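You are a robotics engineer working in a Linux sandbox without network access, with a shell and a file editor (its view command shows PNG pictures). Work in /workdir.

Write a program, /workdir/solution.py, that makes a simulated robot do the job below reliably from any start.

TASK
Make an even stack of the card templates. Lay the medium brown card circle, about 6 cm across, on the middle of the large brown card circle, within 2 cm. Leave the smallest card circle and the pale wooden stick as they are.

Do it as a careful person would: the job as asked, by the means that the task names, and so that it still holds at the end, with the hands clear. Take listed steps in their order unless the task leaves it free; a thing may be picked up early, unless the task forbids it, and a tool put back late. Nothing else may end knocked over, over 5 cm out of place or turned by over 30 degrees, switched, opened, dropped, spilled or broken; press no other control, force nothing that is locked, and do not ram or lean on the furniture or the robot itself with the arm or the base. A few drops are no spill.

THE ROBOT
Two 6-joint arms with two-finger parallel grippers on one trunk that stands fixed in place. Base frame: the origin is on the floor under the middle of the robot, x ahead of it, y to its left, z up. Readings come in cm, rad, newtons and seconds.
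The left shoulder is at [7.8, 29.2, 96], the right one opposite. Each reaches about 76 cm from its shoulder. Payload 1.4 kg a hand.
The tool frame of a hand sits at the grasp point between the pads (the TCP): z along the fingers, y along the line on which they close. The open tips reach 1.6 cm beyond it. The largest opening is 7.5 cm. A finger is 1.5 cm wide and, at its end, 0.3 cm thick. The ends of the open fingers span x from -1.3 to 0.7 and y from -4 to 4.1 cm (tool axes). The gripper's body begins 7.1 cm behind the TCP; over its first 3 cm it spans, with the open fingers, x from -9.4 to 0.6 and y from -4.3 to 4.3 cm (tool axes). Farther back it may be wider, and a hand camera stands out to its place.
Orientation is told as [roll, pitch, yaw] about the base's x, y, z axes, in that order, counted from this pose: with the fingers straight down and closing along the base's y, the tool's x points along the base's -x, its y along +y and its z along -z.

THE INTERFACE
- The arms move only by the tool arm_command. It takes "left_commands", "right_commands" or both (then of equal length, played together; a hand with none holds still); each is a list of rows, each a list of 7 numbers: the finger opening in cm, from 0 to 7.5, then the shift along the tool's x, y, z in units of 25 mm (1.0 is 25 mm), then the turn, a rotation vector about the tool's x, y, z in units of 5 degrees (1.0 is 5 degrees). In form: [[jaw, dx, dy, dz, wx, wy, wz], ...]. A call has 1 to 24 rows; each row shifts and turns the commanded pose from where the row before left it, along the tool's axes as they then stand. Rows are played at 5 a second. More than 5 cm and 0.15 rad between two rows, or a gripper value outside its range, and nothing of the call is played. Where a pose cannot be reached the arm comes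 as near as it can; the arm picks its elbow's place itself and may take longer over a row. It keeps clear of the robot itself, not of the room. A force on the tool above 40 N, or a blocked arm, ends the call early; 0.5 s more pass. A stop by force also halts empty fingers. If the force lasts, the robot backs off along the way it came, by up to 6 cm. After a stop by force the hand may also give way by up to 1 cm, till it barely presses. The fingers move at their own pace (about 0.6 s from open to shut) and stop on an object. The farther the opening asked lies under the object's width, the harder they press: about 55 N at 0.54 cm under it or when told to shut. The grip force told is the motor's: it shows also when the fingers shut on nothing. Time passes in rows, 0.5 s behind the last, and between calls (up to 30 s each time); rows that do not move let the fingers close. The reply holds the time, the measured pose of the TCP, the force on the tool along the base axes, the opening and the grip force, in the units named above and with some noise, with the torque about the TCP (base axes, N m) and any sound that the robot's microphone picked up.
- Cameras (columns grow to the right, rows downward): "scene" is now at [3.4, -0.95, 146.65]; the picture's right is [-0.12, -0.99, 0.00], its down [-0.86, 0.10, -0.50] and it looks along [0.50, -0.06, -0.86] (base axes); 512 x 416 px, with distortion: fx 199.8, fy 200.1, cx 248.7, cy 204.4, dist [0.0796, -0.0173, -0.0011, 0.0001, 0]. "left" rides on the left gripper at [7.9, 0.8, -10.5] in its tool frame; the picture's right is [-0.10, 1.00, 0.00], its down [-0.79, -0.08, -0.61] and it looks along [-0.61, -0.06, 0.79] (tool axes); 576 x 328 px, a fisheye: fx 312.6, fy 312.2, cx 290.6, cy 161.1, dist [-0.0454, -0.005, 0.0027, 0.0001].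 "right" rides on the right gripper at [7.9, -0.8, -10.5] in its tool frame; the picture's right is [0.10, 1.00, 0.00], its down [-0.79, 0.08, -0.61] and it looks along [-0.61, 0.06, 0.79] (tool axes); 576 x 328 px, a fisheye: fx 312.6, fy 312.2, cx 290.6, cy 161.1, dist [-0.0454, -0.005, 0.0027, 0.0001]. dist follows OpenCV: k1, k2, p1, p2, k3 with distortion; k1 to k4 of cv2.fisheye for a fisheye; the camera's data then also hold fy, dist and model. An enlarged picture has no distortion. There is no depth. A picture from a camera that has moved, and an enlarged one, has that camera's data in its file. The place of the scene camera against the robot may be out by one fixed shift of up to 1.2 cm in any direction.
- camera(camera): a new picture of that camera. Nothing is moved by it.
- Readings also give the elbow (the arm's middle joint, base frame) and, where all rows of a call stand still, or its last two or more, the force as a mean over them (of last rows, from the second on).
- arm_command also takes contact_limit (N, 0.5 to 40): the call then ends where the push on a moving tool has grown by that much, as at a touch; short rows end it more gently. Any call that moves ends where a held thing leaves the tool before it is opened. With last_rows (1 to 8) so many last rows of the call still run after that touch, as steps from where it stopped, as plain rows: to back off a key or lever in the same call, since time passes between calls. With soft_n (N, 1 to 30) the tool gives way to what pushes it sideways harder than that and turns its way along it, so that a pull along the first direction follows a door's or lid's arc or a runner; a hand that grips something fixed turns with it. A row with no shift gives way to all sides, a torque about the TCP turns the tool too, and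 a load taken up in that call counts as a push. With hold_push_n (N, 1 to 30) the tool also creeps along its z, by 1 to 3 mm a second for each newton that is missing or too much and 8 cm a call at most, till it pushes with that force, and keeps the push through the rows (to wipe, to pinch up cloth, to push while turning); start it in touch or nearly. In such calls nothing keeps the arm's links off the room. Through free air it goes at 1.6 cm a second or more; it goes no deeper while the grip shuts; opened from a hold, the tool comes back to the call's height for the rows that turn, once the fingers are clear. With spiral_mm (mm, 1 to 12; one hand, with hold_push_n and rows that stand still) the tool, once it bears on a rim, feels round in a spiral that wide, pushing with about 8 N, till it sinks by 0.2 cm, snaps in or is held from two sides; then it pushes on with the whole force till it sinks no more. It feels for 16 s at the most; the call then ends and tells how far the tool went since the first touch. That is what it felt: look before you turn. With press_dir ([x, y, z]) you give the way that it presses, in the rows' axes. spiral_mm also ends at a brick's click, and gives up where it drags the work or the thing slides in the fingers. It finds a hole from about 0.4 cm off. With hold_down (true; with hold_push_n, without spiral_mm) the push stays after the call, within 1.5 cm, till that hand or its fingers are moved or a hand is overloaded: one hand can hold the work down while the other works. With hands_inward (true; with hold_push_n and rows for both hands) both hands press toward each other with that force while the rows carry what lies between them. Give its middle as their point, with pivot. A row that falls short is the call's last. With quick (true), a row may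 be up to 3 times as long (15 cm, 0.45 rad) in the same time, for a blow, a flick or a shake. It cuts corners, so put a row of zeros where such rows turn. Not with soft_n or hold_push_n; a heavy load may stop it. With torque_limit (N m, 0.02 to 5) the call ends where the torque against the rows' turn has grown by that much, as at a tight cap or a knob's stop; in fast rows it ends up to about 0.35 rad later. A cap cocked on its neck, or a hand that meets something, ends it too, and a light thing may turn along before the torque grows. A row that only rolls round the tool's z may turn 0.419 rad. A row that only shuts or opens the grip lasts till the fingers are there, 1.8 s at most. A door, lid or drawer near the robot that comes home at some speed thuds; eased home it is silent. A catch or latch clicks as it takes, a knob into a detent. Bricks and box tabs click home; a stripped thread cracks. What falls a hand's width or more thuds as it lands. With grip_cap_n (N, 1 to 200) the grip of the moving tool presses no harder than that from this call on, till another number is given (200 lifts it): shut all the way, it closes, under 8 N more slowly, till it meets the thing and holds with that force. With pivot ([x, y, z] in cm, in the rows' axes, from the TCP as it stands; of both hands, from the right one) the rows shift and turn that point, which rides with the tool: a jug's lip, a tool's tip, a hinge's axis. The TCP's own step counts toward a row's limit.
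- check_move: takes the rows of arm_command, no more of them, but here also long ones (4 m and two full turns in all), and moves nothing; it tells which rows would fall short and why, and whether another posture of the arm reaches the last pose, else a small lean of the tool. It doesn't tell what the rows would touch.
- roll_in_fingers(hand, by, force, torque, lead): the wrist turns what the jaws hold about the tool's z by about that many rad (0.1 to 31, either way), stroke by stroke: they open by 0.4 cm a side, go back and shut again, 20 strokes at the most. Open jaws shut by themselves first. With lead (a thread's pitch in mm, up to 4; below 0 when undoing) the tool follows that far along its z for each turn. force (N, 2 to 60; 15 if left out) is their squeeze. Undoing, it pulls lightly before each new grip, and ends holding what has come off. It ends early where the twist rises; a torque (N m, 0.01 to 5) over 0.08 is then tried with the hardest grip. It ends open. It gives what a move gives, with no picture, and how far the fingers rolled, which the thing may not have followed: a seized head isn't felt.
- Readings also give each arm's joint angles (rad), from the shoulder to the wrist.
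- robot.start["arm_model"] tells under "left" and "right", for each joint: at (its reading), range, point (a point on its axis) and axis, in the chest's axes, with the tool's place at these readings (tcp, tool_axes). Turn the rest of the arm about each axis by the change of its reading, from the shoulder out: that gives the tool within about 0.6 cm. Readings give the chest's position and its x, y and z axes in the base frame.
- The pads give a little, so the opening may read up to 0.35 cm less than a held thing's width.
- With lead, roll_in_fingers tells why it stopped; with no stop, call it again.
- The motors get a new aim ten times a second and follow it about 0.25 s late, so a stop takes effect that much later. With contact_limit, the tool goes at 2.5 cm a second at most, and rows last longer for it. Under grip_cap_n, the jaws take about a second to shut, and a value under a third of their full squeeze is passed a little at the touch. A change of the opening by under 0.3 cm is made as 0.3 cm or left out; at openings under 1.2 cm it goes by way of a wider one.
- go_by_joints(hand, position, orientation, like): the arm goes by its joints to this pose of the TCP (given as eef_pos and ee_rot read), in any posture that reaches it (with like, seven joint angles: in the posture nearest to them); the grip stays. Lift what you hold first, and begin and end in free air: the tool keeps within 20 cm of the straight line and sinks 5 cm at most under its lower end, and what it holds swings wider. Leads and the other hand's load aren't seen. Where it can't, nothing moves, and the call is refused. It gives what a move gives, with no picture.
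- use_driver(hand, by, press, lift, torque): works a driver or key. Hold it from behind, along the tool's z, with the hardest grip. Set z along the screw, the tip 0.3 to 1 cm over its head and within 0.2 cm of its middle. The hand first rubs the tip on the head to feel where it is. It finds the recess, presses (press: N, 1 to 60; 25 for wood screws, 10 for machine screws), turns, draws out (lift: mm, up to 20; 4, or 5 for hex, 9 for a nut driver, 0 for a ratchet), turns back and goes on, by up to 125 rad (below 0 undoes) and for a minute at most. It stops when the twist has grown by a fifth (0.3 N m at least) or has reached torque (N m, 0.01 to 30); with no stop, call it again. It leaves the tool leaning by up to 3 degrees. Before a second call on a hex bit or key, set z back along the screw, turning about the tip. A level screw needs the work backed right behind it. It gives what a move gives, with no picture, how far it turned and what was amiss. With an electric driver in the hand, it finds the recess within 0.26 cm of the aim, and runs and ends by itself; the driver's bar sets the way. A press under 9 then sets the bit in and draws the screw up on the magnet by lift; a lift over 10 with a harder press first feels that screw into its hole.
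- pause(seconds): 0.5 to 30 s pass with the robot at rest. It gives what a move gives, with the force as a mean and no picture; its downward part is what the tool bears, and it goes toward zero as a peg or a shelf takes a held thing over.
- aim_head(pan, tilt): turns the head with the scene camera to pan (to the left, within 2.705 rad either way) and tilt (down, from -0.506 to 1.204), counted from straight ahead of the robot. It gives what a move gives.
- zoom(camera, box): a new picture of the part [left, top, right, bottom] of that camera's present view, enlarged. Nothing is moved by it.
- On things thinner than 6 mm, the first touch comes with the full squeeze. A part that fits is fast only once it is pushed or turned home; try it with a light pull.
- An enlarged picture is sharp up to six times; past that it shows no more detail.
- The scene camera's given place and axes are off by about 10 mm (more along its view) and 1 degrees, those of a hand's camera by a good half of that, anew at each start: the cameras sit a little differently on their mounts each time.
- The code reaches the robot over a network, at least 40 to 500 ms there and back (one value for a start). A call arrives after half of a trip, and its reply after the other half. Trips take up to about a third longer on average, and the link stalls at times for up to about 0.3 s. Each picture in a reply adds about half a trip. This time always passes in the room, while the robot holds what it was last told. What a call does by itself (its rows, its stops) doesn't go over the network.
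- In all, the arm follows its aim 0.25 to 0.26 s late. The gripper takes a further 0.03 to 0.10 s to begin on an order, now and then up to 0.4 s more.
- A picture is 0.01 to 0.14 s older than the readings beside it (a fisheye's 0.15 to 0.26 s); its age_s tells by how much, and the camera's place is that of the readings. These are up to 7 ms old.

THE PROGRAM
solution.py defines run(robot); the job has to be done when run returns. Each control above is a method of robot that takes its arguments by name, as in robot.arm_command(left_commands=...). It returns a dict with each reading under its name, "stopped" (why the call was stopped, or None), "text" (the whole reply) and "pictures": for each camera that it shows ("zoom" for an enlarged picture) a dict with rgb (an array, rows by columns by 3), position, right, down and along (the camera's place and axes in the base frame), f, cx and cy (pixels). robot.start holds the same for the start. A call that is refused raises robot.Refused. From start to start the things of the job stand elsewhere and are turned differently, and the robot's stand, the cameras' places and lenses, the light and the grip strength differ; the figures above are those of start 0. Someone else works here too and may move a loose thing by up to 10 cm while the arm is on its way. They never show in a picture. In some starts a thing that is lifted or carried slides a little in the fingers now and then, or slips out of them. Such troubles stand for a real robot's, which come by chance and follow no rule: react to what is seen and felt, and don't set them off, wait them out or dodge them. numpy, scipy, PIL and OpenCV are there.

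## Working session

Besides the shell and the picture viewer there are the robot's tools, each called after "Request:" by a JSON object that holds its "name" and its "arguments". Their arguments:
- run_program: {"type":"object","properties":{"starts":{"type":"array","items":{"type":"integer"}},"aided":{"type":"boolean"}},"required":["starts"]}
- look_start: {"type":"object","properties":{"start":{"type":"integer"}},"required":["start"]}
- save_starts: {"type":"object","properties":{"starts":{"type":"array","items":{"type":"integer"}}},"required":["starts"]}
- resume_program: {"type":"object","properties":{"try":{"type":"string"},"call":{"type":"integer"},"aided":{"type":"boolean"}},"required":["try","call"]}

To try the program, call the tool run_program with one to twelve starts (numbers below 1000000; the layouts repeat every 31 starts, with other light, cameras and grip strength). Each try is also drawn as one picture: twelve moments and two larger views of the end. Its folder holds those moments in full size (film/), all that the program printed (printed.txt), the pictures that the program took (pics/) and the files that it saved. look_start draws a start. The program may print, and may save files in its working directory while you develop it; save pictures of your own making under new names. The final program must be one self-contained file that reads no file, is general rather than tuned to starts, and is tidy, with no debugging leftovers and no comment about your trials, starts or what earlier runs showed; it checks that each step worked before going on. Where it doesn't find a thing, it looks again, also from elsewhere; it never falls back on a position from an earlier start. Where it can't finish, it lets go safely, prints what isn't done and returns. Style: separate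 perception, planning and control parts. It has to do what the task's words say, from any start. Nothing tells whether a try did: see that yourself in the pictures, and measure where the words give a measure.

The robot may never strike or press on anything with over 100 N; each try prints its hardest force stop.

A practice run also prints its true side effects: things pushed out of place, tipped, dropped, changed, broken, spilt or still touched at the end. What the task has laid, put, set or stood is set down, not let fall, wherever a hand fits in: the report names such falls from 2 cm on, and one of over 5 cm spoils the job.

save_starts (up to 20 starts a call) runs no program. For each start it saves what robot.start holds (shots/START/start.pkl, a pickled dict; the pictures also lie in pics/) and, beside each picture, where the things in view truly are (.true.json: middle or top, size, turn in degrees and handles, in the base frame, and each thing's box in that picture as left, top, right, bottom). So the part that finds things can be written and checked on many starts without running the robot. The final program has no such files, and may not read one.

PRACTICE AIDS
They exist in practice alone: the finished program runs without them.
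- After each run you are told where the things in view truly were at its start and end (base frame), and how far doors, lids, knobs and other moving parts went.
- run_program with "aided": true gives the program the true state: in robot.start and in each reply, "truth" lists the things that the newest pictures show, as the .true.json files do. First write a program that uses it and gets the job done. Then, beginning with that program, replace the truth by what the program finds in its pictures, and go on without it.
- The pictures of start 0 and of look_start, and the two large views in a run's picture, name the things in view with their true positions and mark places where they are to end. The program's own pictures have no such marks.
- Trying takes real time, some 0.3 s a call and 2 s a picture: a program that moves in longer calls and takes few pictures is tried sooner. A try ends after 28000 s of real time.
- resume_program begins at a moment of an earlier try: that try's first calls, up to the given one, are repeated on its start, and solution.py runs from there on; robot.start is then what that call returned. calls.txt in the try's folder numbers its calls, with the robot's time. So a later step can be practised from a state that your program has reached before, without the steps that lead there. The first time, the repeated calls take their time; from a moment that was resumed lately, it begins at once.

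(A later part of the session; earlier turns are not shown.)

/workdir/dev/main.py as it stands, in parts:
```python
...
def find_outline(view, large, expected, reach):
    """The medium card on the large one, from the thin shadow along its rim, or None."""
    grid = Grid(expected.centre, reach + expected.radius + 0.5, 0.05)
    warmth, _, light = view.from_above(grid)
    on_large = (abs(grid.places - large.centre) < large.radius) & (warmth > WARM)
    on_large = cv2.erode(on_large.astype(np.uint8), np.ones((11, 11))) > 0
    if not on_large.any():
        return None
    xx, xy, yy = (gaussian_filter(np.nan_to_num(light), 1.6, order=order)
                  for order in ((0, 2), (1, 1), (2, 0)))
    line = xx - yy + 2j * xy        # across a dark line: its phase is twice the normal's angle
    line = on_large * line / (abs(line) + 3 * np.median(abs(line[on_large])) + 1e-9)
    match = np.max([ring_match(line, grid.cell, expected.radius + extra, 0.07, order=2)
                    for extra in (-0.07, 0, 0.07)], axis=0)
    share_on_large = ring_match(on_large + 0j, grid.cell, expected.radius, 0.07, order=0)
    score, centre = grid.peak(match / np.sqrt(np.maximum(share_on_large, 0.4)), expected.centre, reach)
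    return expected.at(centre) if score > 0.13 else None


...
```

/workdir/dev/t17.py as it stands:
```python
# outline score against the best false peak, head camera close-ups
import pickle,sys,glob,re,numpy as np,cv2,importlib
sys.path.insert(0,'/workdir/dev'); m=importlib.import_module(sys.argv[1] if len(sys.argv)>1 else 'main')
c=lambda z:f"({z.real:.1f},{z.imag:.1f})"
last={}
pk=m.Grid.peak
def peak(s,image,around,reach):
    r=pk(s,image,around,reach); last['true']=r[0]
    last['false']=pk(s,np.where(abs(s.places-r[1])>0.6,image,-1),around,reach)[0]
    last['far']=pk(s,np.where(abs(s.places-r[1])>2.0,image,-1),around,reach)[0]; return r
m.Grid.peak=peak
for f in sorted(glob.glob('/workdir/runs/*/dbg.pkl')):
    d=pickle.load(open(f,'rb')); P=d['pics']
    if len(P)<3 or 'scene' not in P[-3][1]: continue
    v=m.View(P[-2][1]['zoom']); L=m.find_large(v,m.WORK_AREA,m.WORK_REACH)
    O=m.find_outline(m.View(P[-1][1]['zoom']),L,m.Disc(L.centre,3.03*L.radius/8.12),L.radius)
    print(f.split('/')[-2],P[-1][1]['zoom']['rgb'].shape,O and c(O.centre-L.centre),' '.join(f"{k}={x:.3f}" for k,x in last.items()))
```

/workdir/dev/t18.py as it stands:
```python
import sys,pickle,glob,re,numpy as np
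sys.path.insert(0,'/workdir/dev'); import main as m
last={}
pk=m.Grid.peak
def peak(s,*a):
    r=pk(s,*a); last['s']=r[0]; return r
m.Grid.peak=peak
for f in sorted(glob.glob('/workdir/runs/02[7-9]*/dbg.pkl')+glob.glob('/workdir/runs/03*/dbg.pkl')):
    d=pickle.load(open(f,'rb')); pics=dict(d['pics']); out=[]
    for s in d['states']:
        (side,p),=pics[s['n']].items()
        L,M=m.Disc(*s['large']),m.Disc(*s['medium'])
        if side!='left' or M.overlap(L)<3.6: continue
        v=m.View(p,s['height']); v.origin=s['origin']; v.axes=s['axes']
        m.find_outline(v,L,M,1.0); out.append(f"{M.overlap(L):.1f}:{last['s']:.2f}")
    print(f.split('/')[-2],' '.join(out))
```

```bash
cd /workdir; sed -i 's/for extra in (-0.07, 0, 0.07)\]/for extra in (0, 0.07, 0.14)]/' dev/main.py; sed -n '/^def find_outline/,/^def find_fingertip/p' dev/main.py; python dev/t17.py | awk '{printf "%s %s %s | ", $1,$6,$7} NR%3==0{print ""}'; echo; python dev/t18.py; R=$(ls -d runs/02[7-9]* runs/03[0-2]*)
echo $R | tr ' ' '\n' | OMP_NUM_THREADS=1 xargs -P 2 -n 1 python dev/t14.py main | sort | cut -c1-75
```

```text
def find_outline(view, large, expected, reach):
    """The medium card on the large one, from the thin shadow along its rim, or None."""
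    grid = Grid(expected.centre, reach + expected.radius + 0.5, 0.05)
    warmth, _, light = view.from_above(grid)
    on_large = (abs(grid.places - large.centre) < large.radius) & (warmth > WARM)
    on_large = cv2.erode(on_large.astype(np.uint8), np.ones((11, 11))) > 0
    if not on_large.any():
        return None
    xx, xy, yy = (gaussian_filter(np.nan_to_num(light), 1.6, order=order)
                  for order in ((0, 2), (1, 1), (2, 0)))
    line = xx - yy + 2j * xy        # across a dark line: its phase is twice the normal's angle
    line = on_large * line / (abs(line) + 3 * np.median(abs(line[on_large])) + 1e-9)
    match = np.max([ring_match(line, grid.cell, expected.radius + extra, 0.07, order=2)
                    for extra in (0, 0.07, 0.14)], axis=0)
    share_on_large = ring_match(on_large + 0j, grid.cell, expected.radius, 0.07, order=0)
    score, centre = grid.peak(match / np.sqrt(np.maximum(share_on_large, 0.4)), expected.centre, reach)
    return expected.at(centre) if score > 0.13 else None


def find_fingertip(light, guess):
022_start1 true=0.416 false=0.087 | 023_start0 true=0.422 false=0.088 | 023_start7 true=0.387 false=0.096 | 
024_start11 true=0.465 false=0.086 | 024_start4 true=0.393 false=0.088 | 027_start12 true=0.336 false=0.076 | 
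027_start3 true=0.436 false=0.085 | 027_start5 true=0.365 false=0.093 | 027_start8 true=0.282 false=0.074 | 
028_start0 true=0.442 false=0.086 | 028_start12 true=0.329 false=0.086 | 028_start13 true=0.473 false=0.089 | 
028_start15 true=0.406 false=0.081 | 029_start10 true=0.476 false=0.097 | 029_start14 true=0.419 false=0.086 | 
029_start33 true=0.459 false=0.095 | 029_start9 true=0.481 false=0.098 | 030_start40 true=0.496 false=0.101 | 
030_start43 true=0.441 false=0.084 | 031_start31 true=0.441 false=0.091 | 031_start36 true=0.411 false=0.091 | 
032_start32 true=0.524 false=0.106 | 032_start38 true=0.494 false=0.091 | 033_start62 true=0.429 false=0.086 | 
033_start63 true=0.464 false=0.101 | 
027_start12 4.1:0.30 4.1:0.08 4.1:0.20 4.3:0.29 4.5:0.25 4.5:0.27 8.0:0.31 10.8:0.29 11.2:0.31
027_start3 4.1:0.23 7.2:0.32 10.8:0.29 11.3:0.28
027_start5 4.3:0.23 7.5:0.30 11.0:0.28
027_start8 4.0:0.24 7.3:0.33 10.8:0.33 11.2:0.32
028_start0 3.9:0.30 7.4:0.39 10.7:0.37 11.2:0.38
028_start12 4.0:0.24 7.4:0.36 10.8:0.33 11.0:0.32
028_start13 4.2:0.28 7.6:0.35 11.0:0.34 11.4:0.34
028_start15 4.3:0.31 7.6:0.35 11.1:0.34
029_start10 3.8:0.25 6.9:0.37 10.0:0.35 10.8:0.37 10.8:0.37 10.9:0.38
029_start14 4.1:0.25 7.6:0.36 11.0:0.37
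029_start33 4.3:0.26 7.2:0.33 10.6:0.33
029_start9 4.1:0.26 7.6:0.35 11.0:0.34
030_start40 4.1:0.31 7.6:0.39 8.6:0.38 8.5:0.38 8.5:0.40 8.5:0.38 8.6:0.38 10.7:0.41
030_start43 4.2:0.26 7.6:0.38 8.9:0.37 8.9:0.20 8.9:0.33 9.0:0.32 9.0:0.32 11.2:0.34
031_start31 4.2:0.25 7.4:0.30 10.7:0.30 11.2:0.29
031_start36 4.3:0.27 7.6:0.36 11.0:0.37
032_start32 3.8:0.07 4.5:0.25 4.6:0.24 4.5:0.24 4.6:0.10 4.6:0.09 4.3:0.22 4.6:0.23 4.6:0.25 4.6:0.22 4.6:0.23 7.8:0.35 11.0:0.33
032_start38 4.7:0.16 7.9:0.23 10.8:0.26
033_start62 4.1:0.28 7.7:0.32 11.2:0.32
033_start63 4.1:0.26 7.8:0.37 11.0:0.40
027_start12  | l e=0.11/0.34 dL=0.30 tilt=0.7 rg=0.27 sup=0.38 | r e=0.00/0
027_start3   | l e=0.25/0.32 dL=0.36 tilt=0.8 rg=0.39 sup=0.54 | r e=0.00/0
027_start5   | l e=0.20/0.43 dL=0.30 tilt=1.0 rg=0.34 sup=0.60 | r e=0.00/0
027_start8   | l e=0.11/0.26 dL=0.27 tilt=0.8 rg=0.43 sup=0.57 | r e=0.00/0
028_start0   | l e=0.16/0.37 dL=0.25 tilt=0.7 rg=0.64 sup=0.58 | r e=0.00/0
028_start12  | l e=0.10/0.30 dL=0.23 tilt=0.7 rg=0.38 sup=0.51 | r e=0.00/0
028_start13  | l e=0.14/0.30 dL=0.26 tilt=0.3 rg=0.37 sup=0.57 | r e=0.00/0
028_start15  | l e=0.12/0.40 dL=0.26 tilt=0.4 rg=0.53 sup=0.58 | r e=0.00/0
029_start10  | l e=0.12/0.29 dL=0.31 tilt=0.4 rg=0.52 sup=0.57 | r e=0.00/0
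029_start14  | l e=0.24/0.44 dL=0.26 tilt=0.5 rg=0.44 sup=0.61 | r e=0.00/0
029_start33  | l e=0.28/0.44 dL=0.57 tilt=0.7 rg=0.24 sup=0.43 | r e=0.00/0
029_start9   | l e=0.20/0.34 dL=0.36 tilt=0.9 rg=0.50 sup=0.54 | r e=0.00/0
030_start40  | l e=0.15/0.30 dL=0.31 tilt=0.8 rg=0.51 sup=0.58 | r e=0.00/0
030_start43  | l e=0.15/0.29 dL=0.29 tilt=0.6 rg=0.45 sup=0.53 | r e=0.00/0
031_start31  | l e=0.15/0.40 dL=0.38 tilt=0.8 rg=0.66 sup=0.62 | r e=0.00/0
031_start36  | l e=0.17/0.46 dL=0.80 tilt=1.5 rg=0.48 sup=0.56 | r e=0.00/0
032_start32  | r e=0.00/0.00 dL=0.16 tilt=1.3 rg=0.44 sup=0.42 | l e=0.31/1
032_start38  | r e=0.00/0.00 dL=0.08 tilt=0.8 rg=0.12 sup=0.47 | l e=0.38/0
```

```bash
cd /workdir; cp dev/main.py solution.py; cp dev/main.py dev/main_v7.py; python -c "import solution"; md5sum solution.py; grep -n "print\|open(" solution.py
```

```text
961ba32aa4c30880ac7b80feff7151d3  solution.py
731:            print(setback)
740:                print(setback)
775:                    print(f"The medium card lies {miss:.1f} cm from the middle of the large one.")
784:                print(f"Setback: {setback}.")
999:        print(f"Not done: the medium card is not stacked on the large one; {undone}.")
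```

Request:
{"name": "run_program", "arguments": {"starts": [21,22,23,24,25]}}

```text
start 21: the program ran to its end; ended at 103 s after 90 calls; force stops 0; side effects: none; picture: runs/035_start21/film.png
truly, at the start (base frame, cm): medium card circle middle [45.5, -5.7, 75.3], its own corners [[43.3, -3.5, 75.3], [43.3, -7.8, 75.3], [47.6, -7.8, 75.3], [47.7, -3.5, 75.3]], 100% lying open; large card circle middle [33.0, -15.0, 75.3], its own corners [[27.3, -9.3, 75.3], [27.3, -20.7, 75.3], [38.7, -20.7, 75.3], [38.7, -9.3, 75.3]], 100% lying open; wooden stuffing stick middle [51.5, -14.4, 75.9], turned 138.0 degrees; small card circle middle [49.6, -11.1, 75.3], its own corners [[48.2, -9.7, 75.3], [48.2, -12.5, 75.3], [50.9, -12.5, 75.3], [50.9, -9.7, 75.3]], 100% lying open; pink felt sheet middle [32.2, 17.8, 75.4], its own corners [[20.7, 26.0, 75.1], [19.6, 12.8, 75.1], [39.0, 5.4, 75.5], [42.0, 32.1, 75.2]], 100% lying open; lilac felt sheet middle [31.4, 6.4, 75.4], its own corners [[21.8, 17.4, 75.3], [19.7, -4.2, 75.1], [40.6, -6.7, 75.4], [39.8, 19.8, 75.4]], 100% lying open; metal ruler middle [36.1, -28.3, 75.1], turned 14.0 degrees; short pencil middle [44.5, 4.5, 75.7], turned -78.0 degrees; cutting mat middle [39.6, 0.6, 75.1], turned -90.0 degrees; purple felt offcut middle [50.6, 12.2, 75.5], its own corners [[47.3, 22.8, 75.4], [45.4, 2.1, 75.4], [57.5, -1.3, 75.4], [50.2, 25.2, 75.3]], 100% lying open; doll leg middle [47.4, 29.6, 77.1], turned to -0.0 degrees (shut -12.0, open 85.0); pink felt circle middle [30.0, -37.5, 75.1], its own corners [[27.9, -35.4, 75.1], [27.9, -39.6, 75.1], [32.1, -39.6, 75.1], [32.1, -35.4, 75.1]], 100% lying open; blue felt offcut middle [37.1, 36.1, 75.1], its own corners [[27.6, 31.6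, 75.1], [25.5, 26.8, 75.1], [43.6, 28.7, 75.1], [44.7, 54.1, 75.1]], 100% lying open; pink felt circle middle [22.8, -38.0, 75.1], its own corners [[20.7, -35.9, 75.1], [20.7, -40.1, 75.1], [24.9, -40.1, 75.1], [24.9, -35.9, 75.1]], 100% lying open; drawing compass middle [55.1, 14.9, 75.7], turned -90.0 degrees; small white felt dot middle [36.5, -38.5, 75.1], its own corners [[35.1, -37.1, 75.1], [35.1, -39.9, 75.1], [37.9, -39.9, 75.1], [37.9, -37.1, 75.1]], 100% lying open
truly, at the end (base frame, cm): medium card circle middle [32.9, -14.8, 75.4], its own corners [[30.2, -13.2, 75.4], [31.3, -17.4, 75.4], [35.5, -16.3, 75.4], [34.4, -12.1, 75.4]], 100% lying open; large card circle middle [32.7, -15.0, 75.3], its own corners [[27.0, -9.3, 75.3], [27.0, -20.7, 75.3], [38.5, -20.7, 75.3], [38.5, -9.3, 75.3]], 100% lying open; wooden stuffing stick middle [51.5, -14.4, 75.9], turned 138.0 degrees; small card circle middle [49.6, -11.1, 75.3], its own corners [[48.2, -9.7, 75.3], [48.2, -12.5, 75.3], [50.9, -12.5, 75.3], [50.9, -9.7, 75.3]], 100% lying open; pink felt circle middle [30.0, -37.5, 75.1], its own corners [[27.9, -35.4, 75.1], [27.9, -39.6, 75.1], [32.1, -39.6, 75.1], [32.1, -35.4, 75.1]], 100% lying open; pink felt circle middle [22.8, -38.0, 75.1], its own corners [[20.7, -35.9, 75.1], [20.7, -40.1, 75.1], [24.9, -40.1, 75.1], [24.9, -35.9, 75.1]], 100% lying open; metal ruler middle [36.1, -28.3, 75.1], turned 14.0 degrees; blue felt offcut middle [37.1, 36.1, 75.1], its own corners [[27.6, 31.6, 75.1], [25.5, 26.8, 75.1], [43.6, 28.7, 75.1], [44.7, 54.1, 75.1]], 100% lying open; small white felt dot middle [36.5, -38.5, 75.1], its own corners [[35.1, -37.1, 75.1], [35.1, -39.9, 75.1], [37.9, -39.9, 75.1], [37.9, -37.1, 75.1]], 100% lying open; lilac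 felt circle middle [30.0, -44.5, 75.1], its own corners [[27.9, -42.4, 75.1], [27.9, -46.6, 75.1], [32.1, -46.6, 75.1], [32.1, -42.4, 75.1]], 100% lying open; doll ear middle [49.5, 49.0, 97.3], turned to 1.1 degrees (shut -60.0, open 60.0); lilac felt circle middle [22.8, -45.0, 75.1], its own corners [[20.7, -42.9, 75.1], [20.7, -47.1, 75.1], [24.9, -47.1, 75.1], [24.9, -42.9, 75.1]], 100% lying open; pink felt sheet middle [32.2, 17.8, 75.4], its own corners [[20.7, 26.0, 75.1], [19.6, 12.8, 75.1], [39.0, 5.4, 75.5], [42.0, 32.1, 75.2]], 100% lying open; rolled felt strip middle [35.7, 46.9, 76.3], its own corners [[37.3, 46.2, 77.4], [36.4, 45.6, 75.2], [34.5, 48.0, 75.4], [35.3, 48.6, 77.5]], 30% lying open; near doll arm middle [46.5, 44.5, 81.7], turned to 0.0 degrees (shut -40.0, open 170.0); doll leg middle [47.4, 29.6, 77.1], turned to -0.0 degrees (shut -12.0, open 85.0)
truly, parts that move: doll leg turns from -12 (shut) to 85 (open) degrees: -0 at the start, -0 to -0 on the way, -0 at the end; doll ear turns from -60 (shut) to 60 (open) degrees: 0.1 at the start, 0.1 to 1.1 on the way, 1.1 at the end; near doll arm turns from -40 (shut) to 170 (open) degrees: 0 at the start, 0 to 0 on the way, 0 at the end; compass leg turns from 8 (shut) to 90 (open) degrees: 48.1 at the start, 48.1 to 48.1 on the way, 48.1 at the end
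The medium card lies 0.2 cm from the middle of the large one.

start 22: the program ran to its end; ended at 179 s after 137 calls; force stops 0; side effects: none; picture: runs/035_start22/film.png
truly, at the start (base frame, cm): medium card circle middle [55.5, 4.3, 75.3], its own corners [[53.3, 6.5, 75.3], [53.3, 2.2, 75.3], [57.7, 2.2, 75.3], [57.7, 6.5, 75.3]], 100% lying open; large card circle middle [43.0, -5.0, 75.3], its own corners [[37.3, 0.7, 75.3], [37.3, -10.7, 75.3], [48.7, -10.7, 75.3], [48.7, 0.7, 75.3]], 100% lying open; wooden stuffing stick middle [58.5, -7.5, 75.9], turned -46.0 degrees; small card circle middle [59.6, -1.1, 75.3], its own corners [[58.2, 0.3, 75.3], [58.2, -2.5, 75.3], [60.9, -2.5, 75.3], [60.9, 0.3, 75.3]], 100% lying open; metal ruler middle [46.1, -18.3, 75.1], turned 14.0 degrees; lilac felt sheet middle [41.4, 16.4, 75.4], its own corners [[31.8, 27.4, 75.3], [29.7, 5.8, 75.1], [50.6, 3.3, 75.4], [49.8, 29.8, 75.4]], 100% lying open; pink felt circle middle [32.8, -28.0, 75.1], its own corners [[30.7, -25.9, 75.1], [30.7, -30.1, 75.1], [34.9, -30.1, 75.1], [34.9, -25.9, 75.1]], 100% lying open; pink felt circle middle [40.0, -27.5, 75.1], its own corners [[37.9, -25.4, 75.1], [37.9, -29.6, 75.1], [42.1, -29.6, 75.1], [42.1, -25.4, 75.1]], 100% lying open; pink felt sheet middle [42.2, 27.8, 75.4], its own corners [[30.7, 36.0, 75.1], [29.6, 22.8, 75.1], [49.0, 15.4, 75.5], [52.0, 42.1, 75.2]], 100% lying open; small white felt dot middle [46.5, -28.5, 75.1], its own corners [[45.1, -27.1, 75.1], [45.1, -29.9, 75.1], [47.9, -29.9, 75.1], [47.9, -27.1, 75.1]], 100% lying open; cutting mat middle [49.6, 10.6, 75.1], turned -90.0 degrees; lilac felt circle middle [32.8, -35.0, 75.1], its own corners [[30.7, -32.9, 75.1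], [30.7, -37.1, 75.1], [34.9, -37.1, 75.1], [34.9, -32.9, 75.1]], 100% lying open; lilac felt circle middle [40.0, -34.5, 75.1], its own corners [[37.9, -32.4, 75.1], [37.9, -36.6, 75.1], [42.1, -36.6, 75.1], [42.1, -32.4, 75.1]], 100% lying open; short pencil middle [54.5, 14.5, 75.7], turned -78.0 degrees; light felt leaf middle [46.5, -37.1, 75.1], its own corners [[45.2, -34.6, 75.1], [45.8, -38.4, 75.1], [47.8, -39.5, 75.1], [47.2, -35.6, 75.1]], 100% lying open; small purple felt dot middle [32.0, -41.0, 75.1], its own corners [[30.6, -39.6, 75.1], [30.6, -42.4, 75.1], [33.4, -42.4, 75.1], [33.4, -39.6, 75.1]], 100% lying open
truly, at the end (base frame, cm): medium card circle middle [42.7, -5.1, 75.4], its own corners [[41.6, -2.2, 75.4], [39.9, -6.2, 75.4], [43.7, -7.9, 75.4], [45.5, -4.0, 75.4]], 100% lying open; large card circle middle [42.7, -5.1, 75.3], its own corners [[37.0, 0.6, 75.3], [37.0, -10.9, 75.3], [48.5, -10.9, 75.3], [48.5, 0.6, 75.3]], 100% lying open; wooden stuffing stick middle [58.5, -7.5, 75.9], turned -46.0 degrees; small card circle middle [59.5, -1.1, 75.3], its own corners [[58.2, 0.2, 75.3], [58.2, -2.5, 75.3], [60.9, -2.5, 75.3], [60.9, 0.2, 75.3]], 100% lying open; lilac felt circle middle [32.8, -35.0, 75.1], its own corners [[30.7, -32.9, 75.1], [30.7, -37.1, 75.1], [34.9, -37.1, 75.1], [34.9, -32.9, 75.1]], 100% lying open; pink felt circle middle [32.8, -28.0, 75.1], its own corners [[30.7, -25.9, 75.1], [30.7, -30.1, 75.1], [34.9, -30.1, 75.1], [34.9, -25.9, 75.1]], 100% lying open; small purple felt dot middle [32.0, -41.0, 75.1], its own corners [[30.6, -39.6, 75.1], [30.6, -42.4, 75.1], [33.4, -42.4, 75.1], [33.4, -39.6, 75.1]], 100% lying open; lilac felt circle middle [40.0, -34.5, 75.1], its own corners [[37.9, -32.4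, 75.1], [37.9, -36.6, 75.1], [42.1, -36.6, 75.1], [42.1, -32.4, 75.1]], 100% lying open; pink felt circle middle [40.0, -27.5, 75.1], its own corners [[37.9, -25.4, 75.1], [37.9, -29.6, 75.1], [42.1, -29.6, 75.1], [42.1, -25.4, 75.1]], 100% lying open; coral felt flower middle [38.8, -41.8, 75.1], its own corners [[37.1, -39.5, 75.1], [36.0, -42.7, 75.1], [41.5, -42.7, 75.1], [40.5, -39.5, 75.1]], 100% lying open; pink felt sheet middle [42.2, 27.8, 75.4], its own corners [[30.7, 36.0, 75.1], [29.6, 22.8, 75.1], [49.0, 15.4, 75.5], [52.0, 42.1, 75.2]], 100% lying open; pink felt flower middle [33.0, -47.0, 75.1], its own corners [[31.3, -44.7, 75.1], [30.2, -47.9, 75.1], [35.7, -47.9, 75.1], [34.7, -44.7, 75.1]], 100% lying open; small white felt dot middle [46.5, -28.5, 75.1], its own corners [[45.1, -27.1, 75.1], [45.1, -29.9, 75.1], [47.9, -29.9, 75.1], [47.9, -27.1, 75.1]], 100% lying open; glue gun switch middle [40.0, -58.0, 87.6], slid to 0.0 (shut 0.0, open 1.2); light felt leaf middle [46.5, -37.1, 75.1], its own corners [[45.2, -34.6, 75.1], [45.8, -38.4, 75.1], [47.8, -39.5, 75.1], [47.2, -35.6, 75.1]], 100% lying open; lilac felt sheet middle [41.4, 16.4, 75.4], its own corners [[31.8, 27.4, 75.3], [29.7, 5.8, 75.1], [50.5, 3.3, 75.5], [49.8, 29.7, 75.4]], 100% lying open
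truly, parts that move: glue gun trigger slides from 0 (shut) to 12 (open) mm: -0 at the start, -0 to -0 on the way, -0 at the end; glue gun switch slides from 0 (shut) to 12 (open) mm: 0 at the start, 0 to 0 on the way, 0 at the end; compass leg turns from 8 (shut) to 90 (open) degrees: 48.1 at the start, 48.1 to 48.1 on the way, 48.1 at the end
Setback: the medium card pushed the large one instead of riding up.
The medium card lies 0.1 cm from the middle of the large one.

start 23: the program ran to its end; ended at 98 s after 96 calls; force stops 0; side effects: none; picture: runs/035_start23/film.png
truly, at the start (base frame, cm): medium card circle middle [55.5, 4.3, 75.3], its own corners [[53.3, 6.5, 75.3], [53.3, 2.2, 75.3], [57.7, 2.2, 75.3], [57.7, 6.5, 75.3]], 100% lying open; large card circle middle [43.0, -5.0, 75.3], its own corners [[37.3, 0.7, 75.3], [37.3, -10.7, 75.3], [48.7, -10.7, 75.3], [48.7, 0.7, 75.3]], 100% lying open; wooden stuffing stick middle [62.4, -3.6, 75.9], turned -120.0 degrees; small card circle middle [59.6, -1.1, 75.3], its own corners [[58.2, 0.3, 75.3], [58.2, -2.5, 75.3], [60.9, -2.5, 75.3], [60.9, 0.3, 75.3]], 100% lying open; metal ruler middle [46.1, -18.3, 75.1], turned 14.0 degrees; lilac felt sheet middle [41.4, 16.4, 75.4], its own corners [[31.8, 27.4, 75.3], [29.7, 5.8, 75.1], [50.6, 3.3, 75.4], [49.8, 29.8, 75.4]], 100% lying open; pink felt circle middle [40.0, -27.5, 75.1], its own corners [[37.9, -25.4, 75.1], [37.9, -29.6, 75.1], [42.1, -29.6, 75.1], [42.1, -25.4, 75.1]], 100% lying open; pink felt sheet middle [42.2, 27.8, 75.4], its own corners [[30.7, 36.0, 75.1], [29.6, 22.8, 75.1], [49.0, 15.4, 75.5], [52.0, 42.1, 75.2]], 100% lying open; pink felt circle middle [32.8, -28.0, 75.1], its own corners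 [[30.7, -25.9, 75.1], [30.7, -30.1, 75.1], [34.9, -30.1, 75.1], [34.9, -25.9, 75.1]], 100% lying open; small white felt dot middle [46.5, -28.5, 75.1], its own corners [[45.1, -27.1, 75.1], [45.1, -29.9, 75.1], [47.9, -29.9, 75.1], [47.9, -27.1, 75.1]], 100% lying open; cutting mat middle [49.6, 10.6, 75.1], turned -90.0 degrees; lilac felt circle middle [40.0, -34.5, 75.1], its own corners [[37.9, -32.4, 75.1], [37.9, -36.6, 75.1], [42.1, -36.6, 75.1], [42.1, -32.4, 75.1]], 100% lying open; lilac felt circle middle [32.8, -35.0, 75.1], its own corners [[30.7, -32.9, 75.1], [30.7, -37.1, 75.1], [34.9, -37.1, 75.1], [34.9, -32.9, 75.1]], 100% lying open; short pencil middle [54.5, 14.5, 75.7], turned -78.0 degrees; light felt leaf middle [46.5, -37.1, 75.1], its own corners [[45.2, -34.6, 75.1], [45.8, -38.4, 75.1], [47.8, -39.5, 75.1], [47.2, -35.6, 75.1]], 100% lying open; small purple felt dot middle [32.0, -41.0, 75.1], its own corners [[30.6, -39.6, 75.1], [30.6, -42.4, 75.1], [33.4, -42.4, 75.1], [33.4, -39.6, 75.1]], 100% lying open
truly, at the end (base frame, cm): medium card circle middle [42.5, -4.9, 75.4], its own corners [[40.0, -3.2, 75.4], [40.7, -7.4, 75.4], [45.0, -6.7, 75.4], [44.3, -2.4, 75.4]], 100% lying open; large card circle middle [42.6, -5.1, 75.3], its own corners [[36.8, 0.5, 75.3], [37.0, -10.9, 75.3], [48.4, -10.8, 75.3], [48.3, 0.7, 75.3]], 100% lying open; wooden stuffing stick middle [62.4, -3.6, 75.9], turned -120.0 degrees; small card circle middle [59.5, -1.1, 75.3], its own corners [[58.2, 0.2, 75.3], [58.2, -2.5, 75.3], [60.9, -2.5, 75.3], [60.9, 0.2, 75.3]], 100% lying open; lilac felt circle middle [32.8, -35.0, 75.1], its own corners [[30.7, -32.9, 75.1], [30.7, -37.1, 75.1], [34.9, -37.1, 75.1], [34.9, -32.9, 75.1]], 100% lying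 open; pink felt circle middle [32.8, -28.0, 75.1], its own corners [[30.7, -25.9, 75.1], [30.7, -30.1, 75.1], [34.9, -30.1, 75.1], [34.9, -25.9, 75.1]], 100% lying open; small purple felt dot middle [32.0, -41.0, 75.1], its own corners [[30.6, -39.6, 75.1], [30.6, -42.4, 75.1], [33.4, -42.4, 75.1], [33.4, -39.6, 75.1]], 100% lying open; lilac felt circle middle [40.0, -34.5, 75.1], its own corners [[37.9, -32.4, 75.1], [37.9, -36.6, 75.1], [42.1, -36.6, 75.1], [42.1, -32.4, 75.1]], 100% lying open; pink felt circle middle [40.0, -27.5, 75.1], its own corners [[37.9, -25.4, 75.1], [37.9, -29.6, 75.1], [42.1, -29.6, 75.1], [42.1, -25.4, 75.1]], 100% lying open; coral felt flower middle [38.8, -41.8, 75.1], its own corners [[37.1, -39.5, 75.1], [36.0, -42.7, 75.1], [41.5, -42.7, 75.1], [40.5, -39.5, 75.1]], 100% lying open; pink felt sheet middle [42.2, 27.8, 75.4], its own corners [[30.7, 36.0, 75.1], [29.6, 22.8, 75.1], [49.0, 15.4, 75.5], [52.0, 42.1, 75.2]], 100% lying open; pink felt flower middle [33.0, -47.0, 75.1], its own corners [[31.3, -44.7, 75.1], [30.2, -47.9, 75.1], [35.7, -47.9, 75.1], [34.7, -44.7, 75.1]], 100% lying open; small white felt dot middle [46.5, -28.5, 75.1], its own corners [[45.1, -27.1, 75.1], [45.1, -29.9, 75.1], [47.9, -29.9, 75.1], [47.9, -27.1, 75.1]], 100% lying open; glue gun switch middle [40.0, -58.0, 87.6], slid to 0.0 (shut 0.0, open 1.2); light felt leaf middle [46.5, -37.1, 75.1], its own corners [[45.2, -34.6, 75.1], [45.8, -38.4, 75.1], [47.8, -39.5, 75.1], [47.2, -35.6, 75.1]], 100% lying open; lilac felt sheet middle [41.4, 16.4, 75.4], its own corners [[31.8, 27.4, 75.3], [29.7, 5.8, 75.1], [50.6, 3.3, 75.5], [49.8, 29.8, 75.4]], 100% lying open
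truly, parts that move: glue gun trigger slides from 0 (shut) to 12 (open) mm: -0 at the start, -0 to -0 on the way, -0 at the end; compass leg turns from 8 (shut) to 90 (open) degrees: 48.1 at the start, 48.1 to 48.1 on the way, 48.1 at the end; glue gun switch slides from 0 (shut) to 12 (open) mm: 0 at the start, 0 to 0 on the way, 0 at the end
The medium card lies 0.3 cm from the middle of the large one.

start 24: the program ran to its end; ended at 93 s after 89 calls; force stops 0; side effects: none; picture: runs/035_start24/film.png
truly, at the start (base frame, cm): medium card circle middle [50.5, -0.7, 75.3], its own corners [[48.3, 1.5, 75.3], [48.3, -2.8, 75.3], [52.7, -2.8, 75.3], [52.7, 1.5, 75.3]], 100% lying open; large card circle middle [38.0, -10.0, 75.3], its own corners [[32.3, -4.3, 75.3], [32.3, -15.7, 75.3], [43.7, -15.7, 75.3], [43.7, -4.3, 75.3]], 100% lying open; wooden stuffing stick middle [53.7, -14.0, 75.9], turned 21.0 degrees; small card circle middle [54.6, -6.1, 75.3], its own corners [[53.2, -4.7, 75.3], [53.2, -7.5, 75.3], [55.9, -7.5, 75.3], [55.9, -4.7, 75.3]], 100% lying open; metal ruler middle [41.1, -23.3, 75.1], turned 14.0 degrees; pink felt circle middle [35.0, -32.5, 75.1], its own corners [[32.9, -30.4, 75.1], [32.9, -34.6, 75.1], [37.1, -34.6, 75.1], [37.1, -30.4, 75.1]], 100% lying open; small white felt dot middle [41.5, -33.5, 75.1], its own corners [[40.1, -32.1, 75.1], [40.1, -34.9, 75.1], [42.9, -34.9, 75.1], [42.9, -32.1, 75.1]], 100% lying open; pink felt sheet middle [37.2, 22.8, 75.4], its own corners [[25.7, 31.0, 75.1], [24.6, 17.8, 75.1], [44.0, 10.4, 75.5], [47.0, 37.1, 75.2]], 100% lying open; lilac felt sheet middle [36.4, 11.4, 75.4], its own corners [[26.8, 22.4, 75.3], [24.7, 0.8, 75.1], [45.6, -1.7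, 75.4], [44.8, 24.8, 75.4]], 100% lying open; pink felt circle middle [27.8, -33.0, 75.1], its own corners [[25.7, -30.9, 75.1], [25.7, -35.1, 75.1], [29.9, -35.1, 75.1], [29.9, -30.9, 75.1]], 100% lying open; lilac felt circle middle [35.0, -39.5, 75.1], its own corners [[32.9, -37.4, 75.1], [32.9, -41.6, 75.1], [37.1, -41.6, 75.1], [37.1, -37.4, 75.1]], 100% lying open; light felt leaf middle [41.5, -42.1, 75.1], its own corners [[40.1, -39.6, 75.1], [40.8, -43.4, 75.1], [42.8, -44.5, 75.1], [42.2, -40.6, 75.1]], 100% lying open; short pencil middle [49.5, 9.5, 75.7], turned -78.0 degrees; cutting mat middle [44.6, 5.6, 75.1], turned -90.0 degrees; lilac felt circle middle [27.8, -40.0, 75.1], its own corners [[25.7, -37.9, 75.1], [25.7, -42.1, 75.1], [29.9, -42.1, 75.1], [29.9, -37.9, 75.1]], 100% lying open; doll bonnet middle [56.0, -37.4, 75.8], its own corners [[50.6, -31.6, 75.1], [50.6, -43.4, 75.1], [61.4, -43.4, 75.1], [61.4, -31.6, 75.1]], 94% lying open
truly, at the end (base frame, cm): medium card circle middle [37.6, -9.7, 75.4], its own corners [[35.3, -7.6, 75.4], [35.5, -12.0, 75.4], [39.8, -11.8, 75.4], [39.6, -7.4, 75.4]], 100% lying open; large card circle middle [37.7, -10.0, 75.3], its own corners [[31.9, -4.3, 75.3], [32.0, -15.8, 75.3], [43.5, -15.6, 75.3], [43.4, -4.2, 75.3]], 100% lying open; wooden stuffing stick middle [53.7, -14.0, 75.9], turned 21.0 degrees; small card circle middle [54.5, -6.1, 75.3], its own corners [[53.2, -4.8, 75.3], [53.2, -7.5, 75.3], [55.9, -7.5, 75.3], [55.9, -4.8, 75.3]], 100% lying open; pink felt circle middle [27.8, -33.0, 75.1], its own corners [[25.7, -30.9, 75.1], [25.7, -35.1, 75.1], [29.9, -35.1, 75.1], [29.9, -30.9, 75.1]], 100% lying open; pink felt circle middle [35.0, -32.5, 75.1], its own corners [[32.9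, -30.4, 75.1], [32.9, -34.6, 75.1], [37.1, -34.6, 75.1], [37.1, -30.4, 75.1]], 100% lying open; lilac felt circle middle [27.8, -40.0, 75.1], its own corners [[25.7, -37.9, 75.1], [25.7, -42.1, 75.1], [29.9, -42.1, 75.1], [29.9, -37.9, 75.1]], 100% lying open; lilac felt circle middle [35.0, -39.5, 75.1], its own corners [[32.9, -37.4, 75.1], [32.9, -41.6, 75.1], [37.1, -41.6, 75.1], [37.1, -37.4, 75.1]], 100% lying open; pink felt sheet middle [37.2, 22.8, 75.4], its own corners [[25.7, 31.0, 75.1], [24.6, 17.8, 75.1], [44.0, 10.4, 75.5], [47.0, 37.1, 75.2]], 100% lying open; small purple felt dot middle [27.0, -46.0, 75.1], its own corners [[25.6, -44.6, 75.1], [25.6, -47.4, 75.1], [28.4, -47.4, 75.1], [28.4, -44.6, 75.1]], 100% lying open; small white felt dot middle [41.5, -33.5, 75.1], its own corners [[40.1, -32.1, 75.1], [40.1, -34.9, 75.1], [42.9, -34.9, 75.1], [42.9, -32.1, 75.1]], 100% lying open; metal ruler middle [41.1, -23.3, 75.1], turned 14.0 degrees; coral felt flower middle [33.8, -46.8, 75.1], its own corners [[32.1, -44.5, 75.1], [31.0, -47.7, 75.1], [36.5, -47.7, 75.1], [35.5, -44.5, 75.1]], 100% lying open; blue felt offcut middle [42.1, 41.1, 75.1], its own corners [[32.7, 36.6, 75.1], [30.5, 31.8, 75.1], [48.6, 33.7, 75.1], [49.7, 59.1, 75.1]], 100% lying open; light felt leaf middle [41.5, -42.1, 75.1], its own corners [[40.1, -39.6, 75.1], [40.8, -43.4, 75.1], [42.8, -44.5, 75.1], [42.2, -40.6, 75.1]], 100% lying open; pink felt flower middle [28.0, -52.0, 75.1], its own corners [[26.3, -49.7, 75.1], [25.2, -52.9, 75.1], [30.7, -52.9, 75.1], [29.7, -49.7, 75.1]], 100% lying open
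truly, parts that move: compass leg turns from 8 (shut) to 90 (open) degrees: 48.1 at the start, 48.1 to 48.1 on the way, 48.1 at the end
The medium card lies 0.3 cm from the middle of the large one.

start 25: the program ran to its end; ended at 92 s after 112 calls; force stops 0; side effects: none; picture: runs/035_start25/film.png
truly, at the start (base frame, cm): medium card circle middle [45.5, 9.3, 75.3], its own corners [[43.3, 11.5, 75.3], [43.3, 7.2, 75.3], [47.7, 7.2, 75.3], [47.7, 11.5, 75.3]], 100% lying open; large card circle middle [33.0, 0.0, 75.3], its own corners [[27.3, 5.7, 75.3], [27.3, -5.7, 75.3], [38.7, -5.7, 75.3], [38.7, 5.7, 75.3]], 100% lying open; wooden stuffing stick middle [49.2, -2.0, 75.9], turned 127.0 degrees; small card circle middle [49.6, 3.9, 75.3], its own corners [[48.2, 5.3, 75.3], [48.2, 2.5, 75.3], [50.9, 2.5, 75.3], [50.9, 5.3, 75.3]], 100% lying open; lilac felt sheet middle [31.4, 21.4, 75.4], its own corners [[21.8, 32.4, 75.3], [19.7, 10.8, 75.1], [40.6, 8.3, 75.4], [39.8, 34.8, 75.4]], 100% lying open; cutting mat middle [39.6, 15.6, 75.1], turned -90.0 degrees; short pencil middle [44.5, 19.5, 75.7], turned -78.0 degrees; pink felt sheet middle [32.2, 32.8, 75.4], its own corners [[20.7, 41.0, 75.1], [19.6, 27.8, 75.1], [39.0, 20.4, 75.5], [42.0, 47.1, 75.2]], 100% lying open; metal ruler middle [36.2, -13.2, 75.1], turned 14.0 degrees; purple felt offcut middle [50.6, 27.2, 75.5], its own corners [[47.3, 37.8, 75.4], [45.4, 17.1, 75.4], [57.5, 13.7, 75.4], [50.2, 40.2, 75.3]], 100% lying open; pink felt circle middle [30.0, -22.5, 75.1], its own corners [[27.9, -20.4, 75.1], [27.9, -24.6, 75.1], [32.1, -24.6, 75.1], [32.1, -20.4, 75.1]], 100% lying open; pink felt circle middle [22.8, -23.0, 75.1], its own corners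 [[20.7, -20.9, 75.1], [20.7, -25.1, 75.1], [24.9, -25.1, 75.1], [24.9, -20.9, 75.1]], 100% lying open; drawing compass middle [55.1, 29.9, 75.7], turned -90.0 degrees; small white felt dot middle [36.5, -23.5, 75.1], its own corners [[35.1, -22.1, 75.1], [35.1, -24.9, 75.1], [37.9, -24.9, 75.1], [37.9, -22.1, 75.1]], 100% lying open; doll leg middle [47.4, 44.6, 77.1], turned to -0.0 degrees (shut -12.0, open 85.0); lilac felt circle middle [30.0, -29.5, 75.1], its own corners [[27.9, -27.4, 75.1], [27.9, -31.6, 75.1], [32.1, -31.6, 75.1], [32.1, -27.4, 75.1]], 100% lying open
truly, at the end (base frame, cm): medium card circle middle [32.4, -0.1, 75.4], its own corners [[30.3, 2.1, 75.4], [30.2, -2.2, 75.4], [34.5, -2.3, 75.4], [34.7, 2.0, 75.4]], 100% lying open; large card circle middle [32.6, -0.2, 75.3], its own corners [[27.1, 5.7, 75.3], [26.6, -5.7, 75.3], [38.1, -6.2, 75.3], [38.5, 5.3, 75.3]], 100% lying open; wooden stuffing stick middle [49.1, -2.0, 75.9], turned 127.0 degrees; small card circle middle [49.5, 3.9, 75.3], its own corners [[48.2, 5.3, 75.3], [48.2, 2.5, 75.3], [50.9, 2.5, 75.3], [50.9, 5.3, 75.3]], 100% lying open; glue gun switch middle [30.0, -53.0, 87.6], slid to 0.0 (shut 0.0, open 1.2); lilac felt circle middle [30.0, -29.5, 75.1], its own corners [[27.9, -27.4, 75.1], [27.9, -31.6, 75.1], [32.1, -31.6, 75.1], [32.1, -27.4, 75.1]], 100% lying open; lilac felt circle middle [22.8, -30.0, 75.1], its own corners [[20.7, -27.9, 75.1], [20.7, -32.1, 75.1], [24.9, -32.1, 75.1], [24.9, -27.9, 75.1]], 100% lying open; pink felt sheet middle [32.2, 32.8, 75.4], its own corners [[20.7, 41.0, 75.1], [19.6, 27.8, 75.1], [39.0, 20.4, 75.5], [42.0, 47.1, 75.2]], 100% lying open; coral felt flower middle [28.8, -36.8, 75.1], its own corners [[27.1, -34.5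, 75.1], [26.0, -37.7, 75.1], [31.6, -37.7, 75.1], [30.5, -34.5, 75.1]], 100% lying open; small purple felt dot middle [22.0, -36.0, 75.1], its own corners [[20.6, -34.6, 75.1], [20.6, -37.4, 75.1], [23.4, -37.4, 75.1], [23.4, -34.6, 75.1]], 100% lying open; light felt leaf middle [36.5, -32.0, 75.1], its own corners [[35.2, -29.5, 75.1], [35.8, -33.4, 75.1], [37.8, -34.5, 75.1], [37.2, -30.6, 75.1]], 100% lying open; pink felt circle middle [22.8, -23.0, 75.1], its own corners [[20.7, -20.9, 75.1], [20.7, -25.1, 75.1], [24.9, -25.1, 75.1], [24.9, -20.9, 75.1]], 100% lying open; pink felt circle middle [30.0, -22.5, 75.1], its own corners [[27.9, -20.4, 75.1], [27.9, -24.6, 75.1], [32.1, -24.6, 75.1], [32.1, -20.4, 75.1]], 100% lying open; glue gun trigger middle [30.0, -51.2, 82.1], slid to -0.0 (shut 0.0, open 1.2); pink felt flower middle [23.0, -42.0, 75.1], its own corners [[21.3, -39.7, 75.1], [20.2, -42.9, 75.1], [25.8, -42.9, 75.1], [24.7, -39.7, 75.1]], 100% lying open; lilac felt sheet middle [31.4, 21.4, 75.4], its own corners [[21.8, 32.4, 75.3], [19.7, 10.8, 75.1], [40.6, 8.3, 75.4], [39.8, 34.8, 75.4]], 100% lying open
truly, parts that move: doll leg turns from -12 (shut) to 85 (open) degrees: -0 at the start, -0 to -0 on the way, -0 at the end; glue gun switch slides from 0 (shut) to 12 (open) mm: 0 at the start, 0 to 0 on the way, 0 at the end; glue gun trigger slides from 0 (shut) to 12 (open) mm: -0 at the start, -0 to -0 on the way, -0 at the end; compass leg turns from 8 (shut) to 90 (open) degrees: 48.1 at the start, 48.1 to 48.1 on the way, 48.1 at the end
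The medium card lies 0.2 cm from the middle of the large one.
```

```bash
cd /workdir; md5sum solution.py dev/main.py; wc -l solution.py; ls runs | tail -5
```

```text
961ba32aa4c30880ac7b80feff7151d3  solution.py
961ba32aa4c30880ac7b80feff7151d3  dev/main.py
999 solution.py
035_start21
035_start22
035_start23
035_start24
035_start25
```

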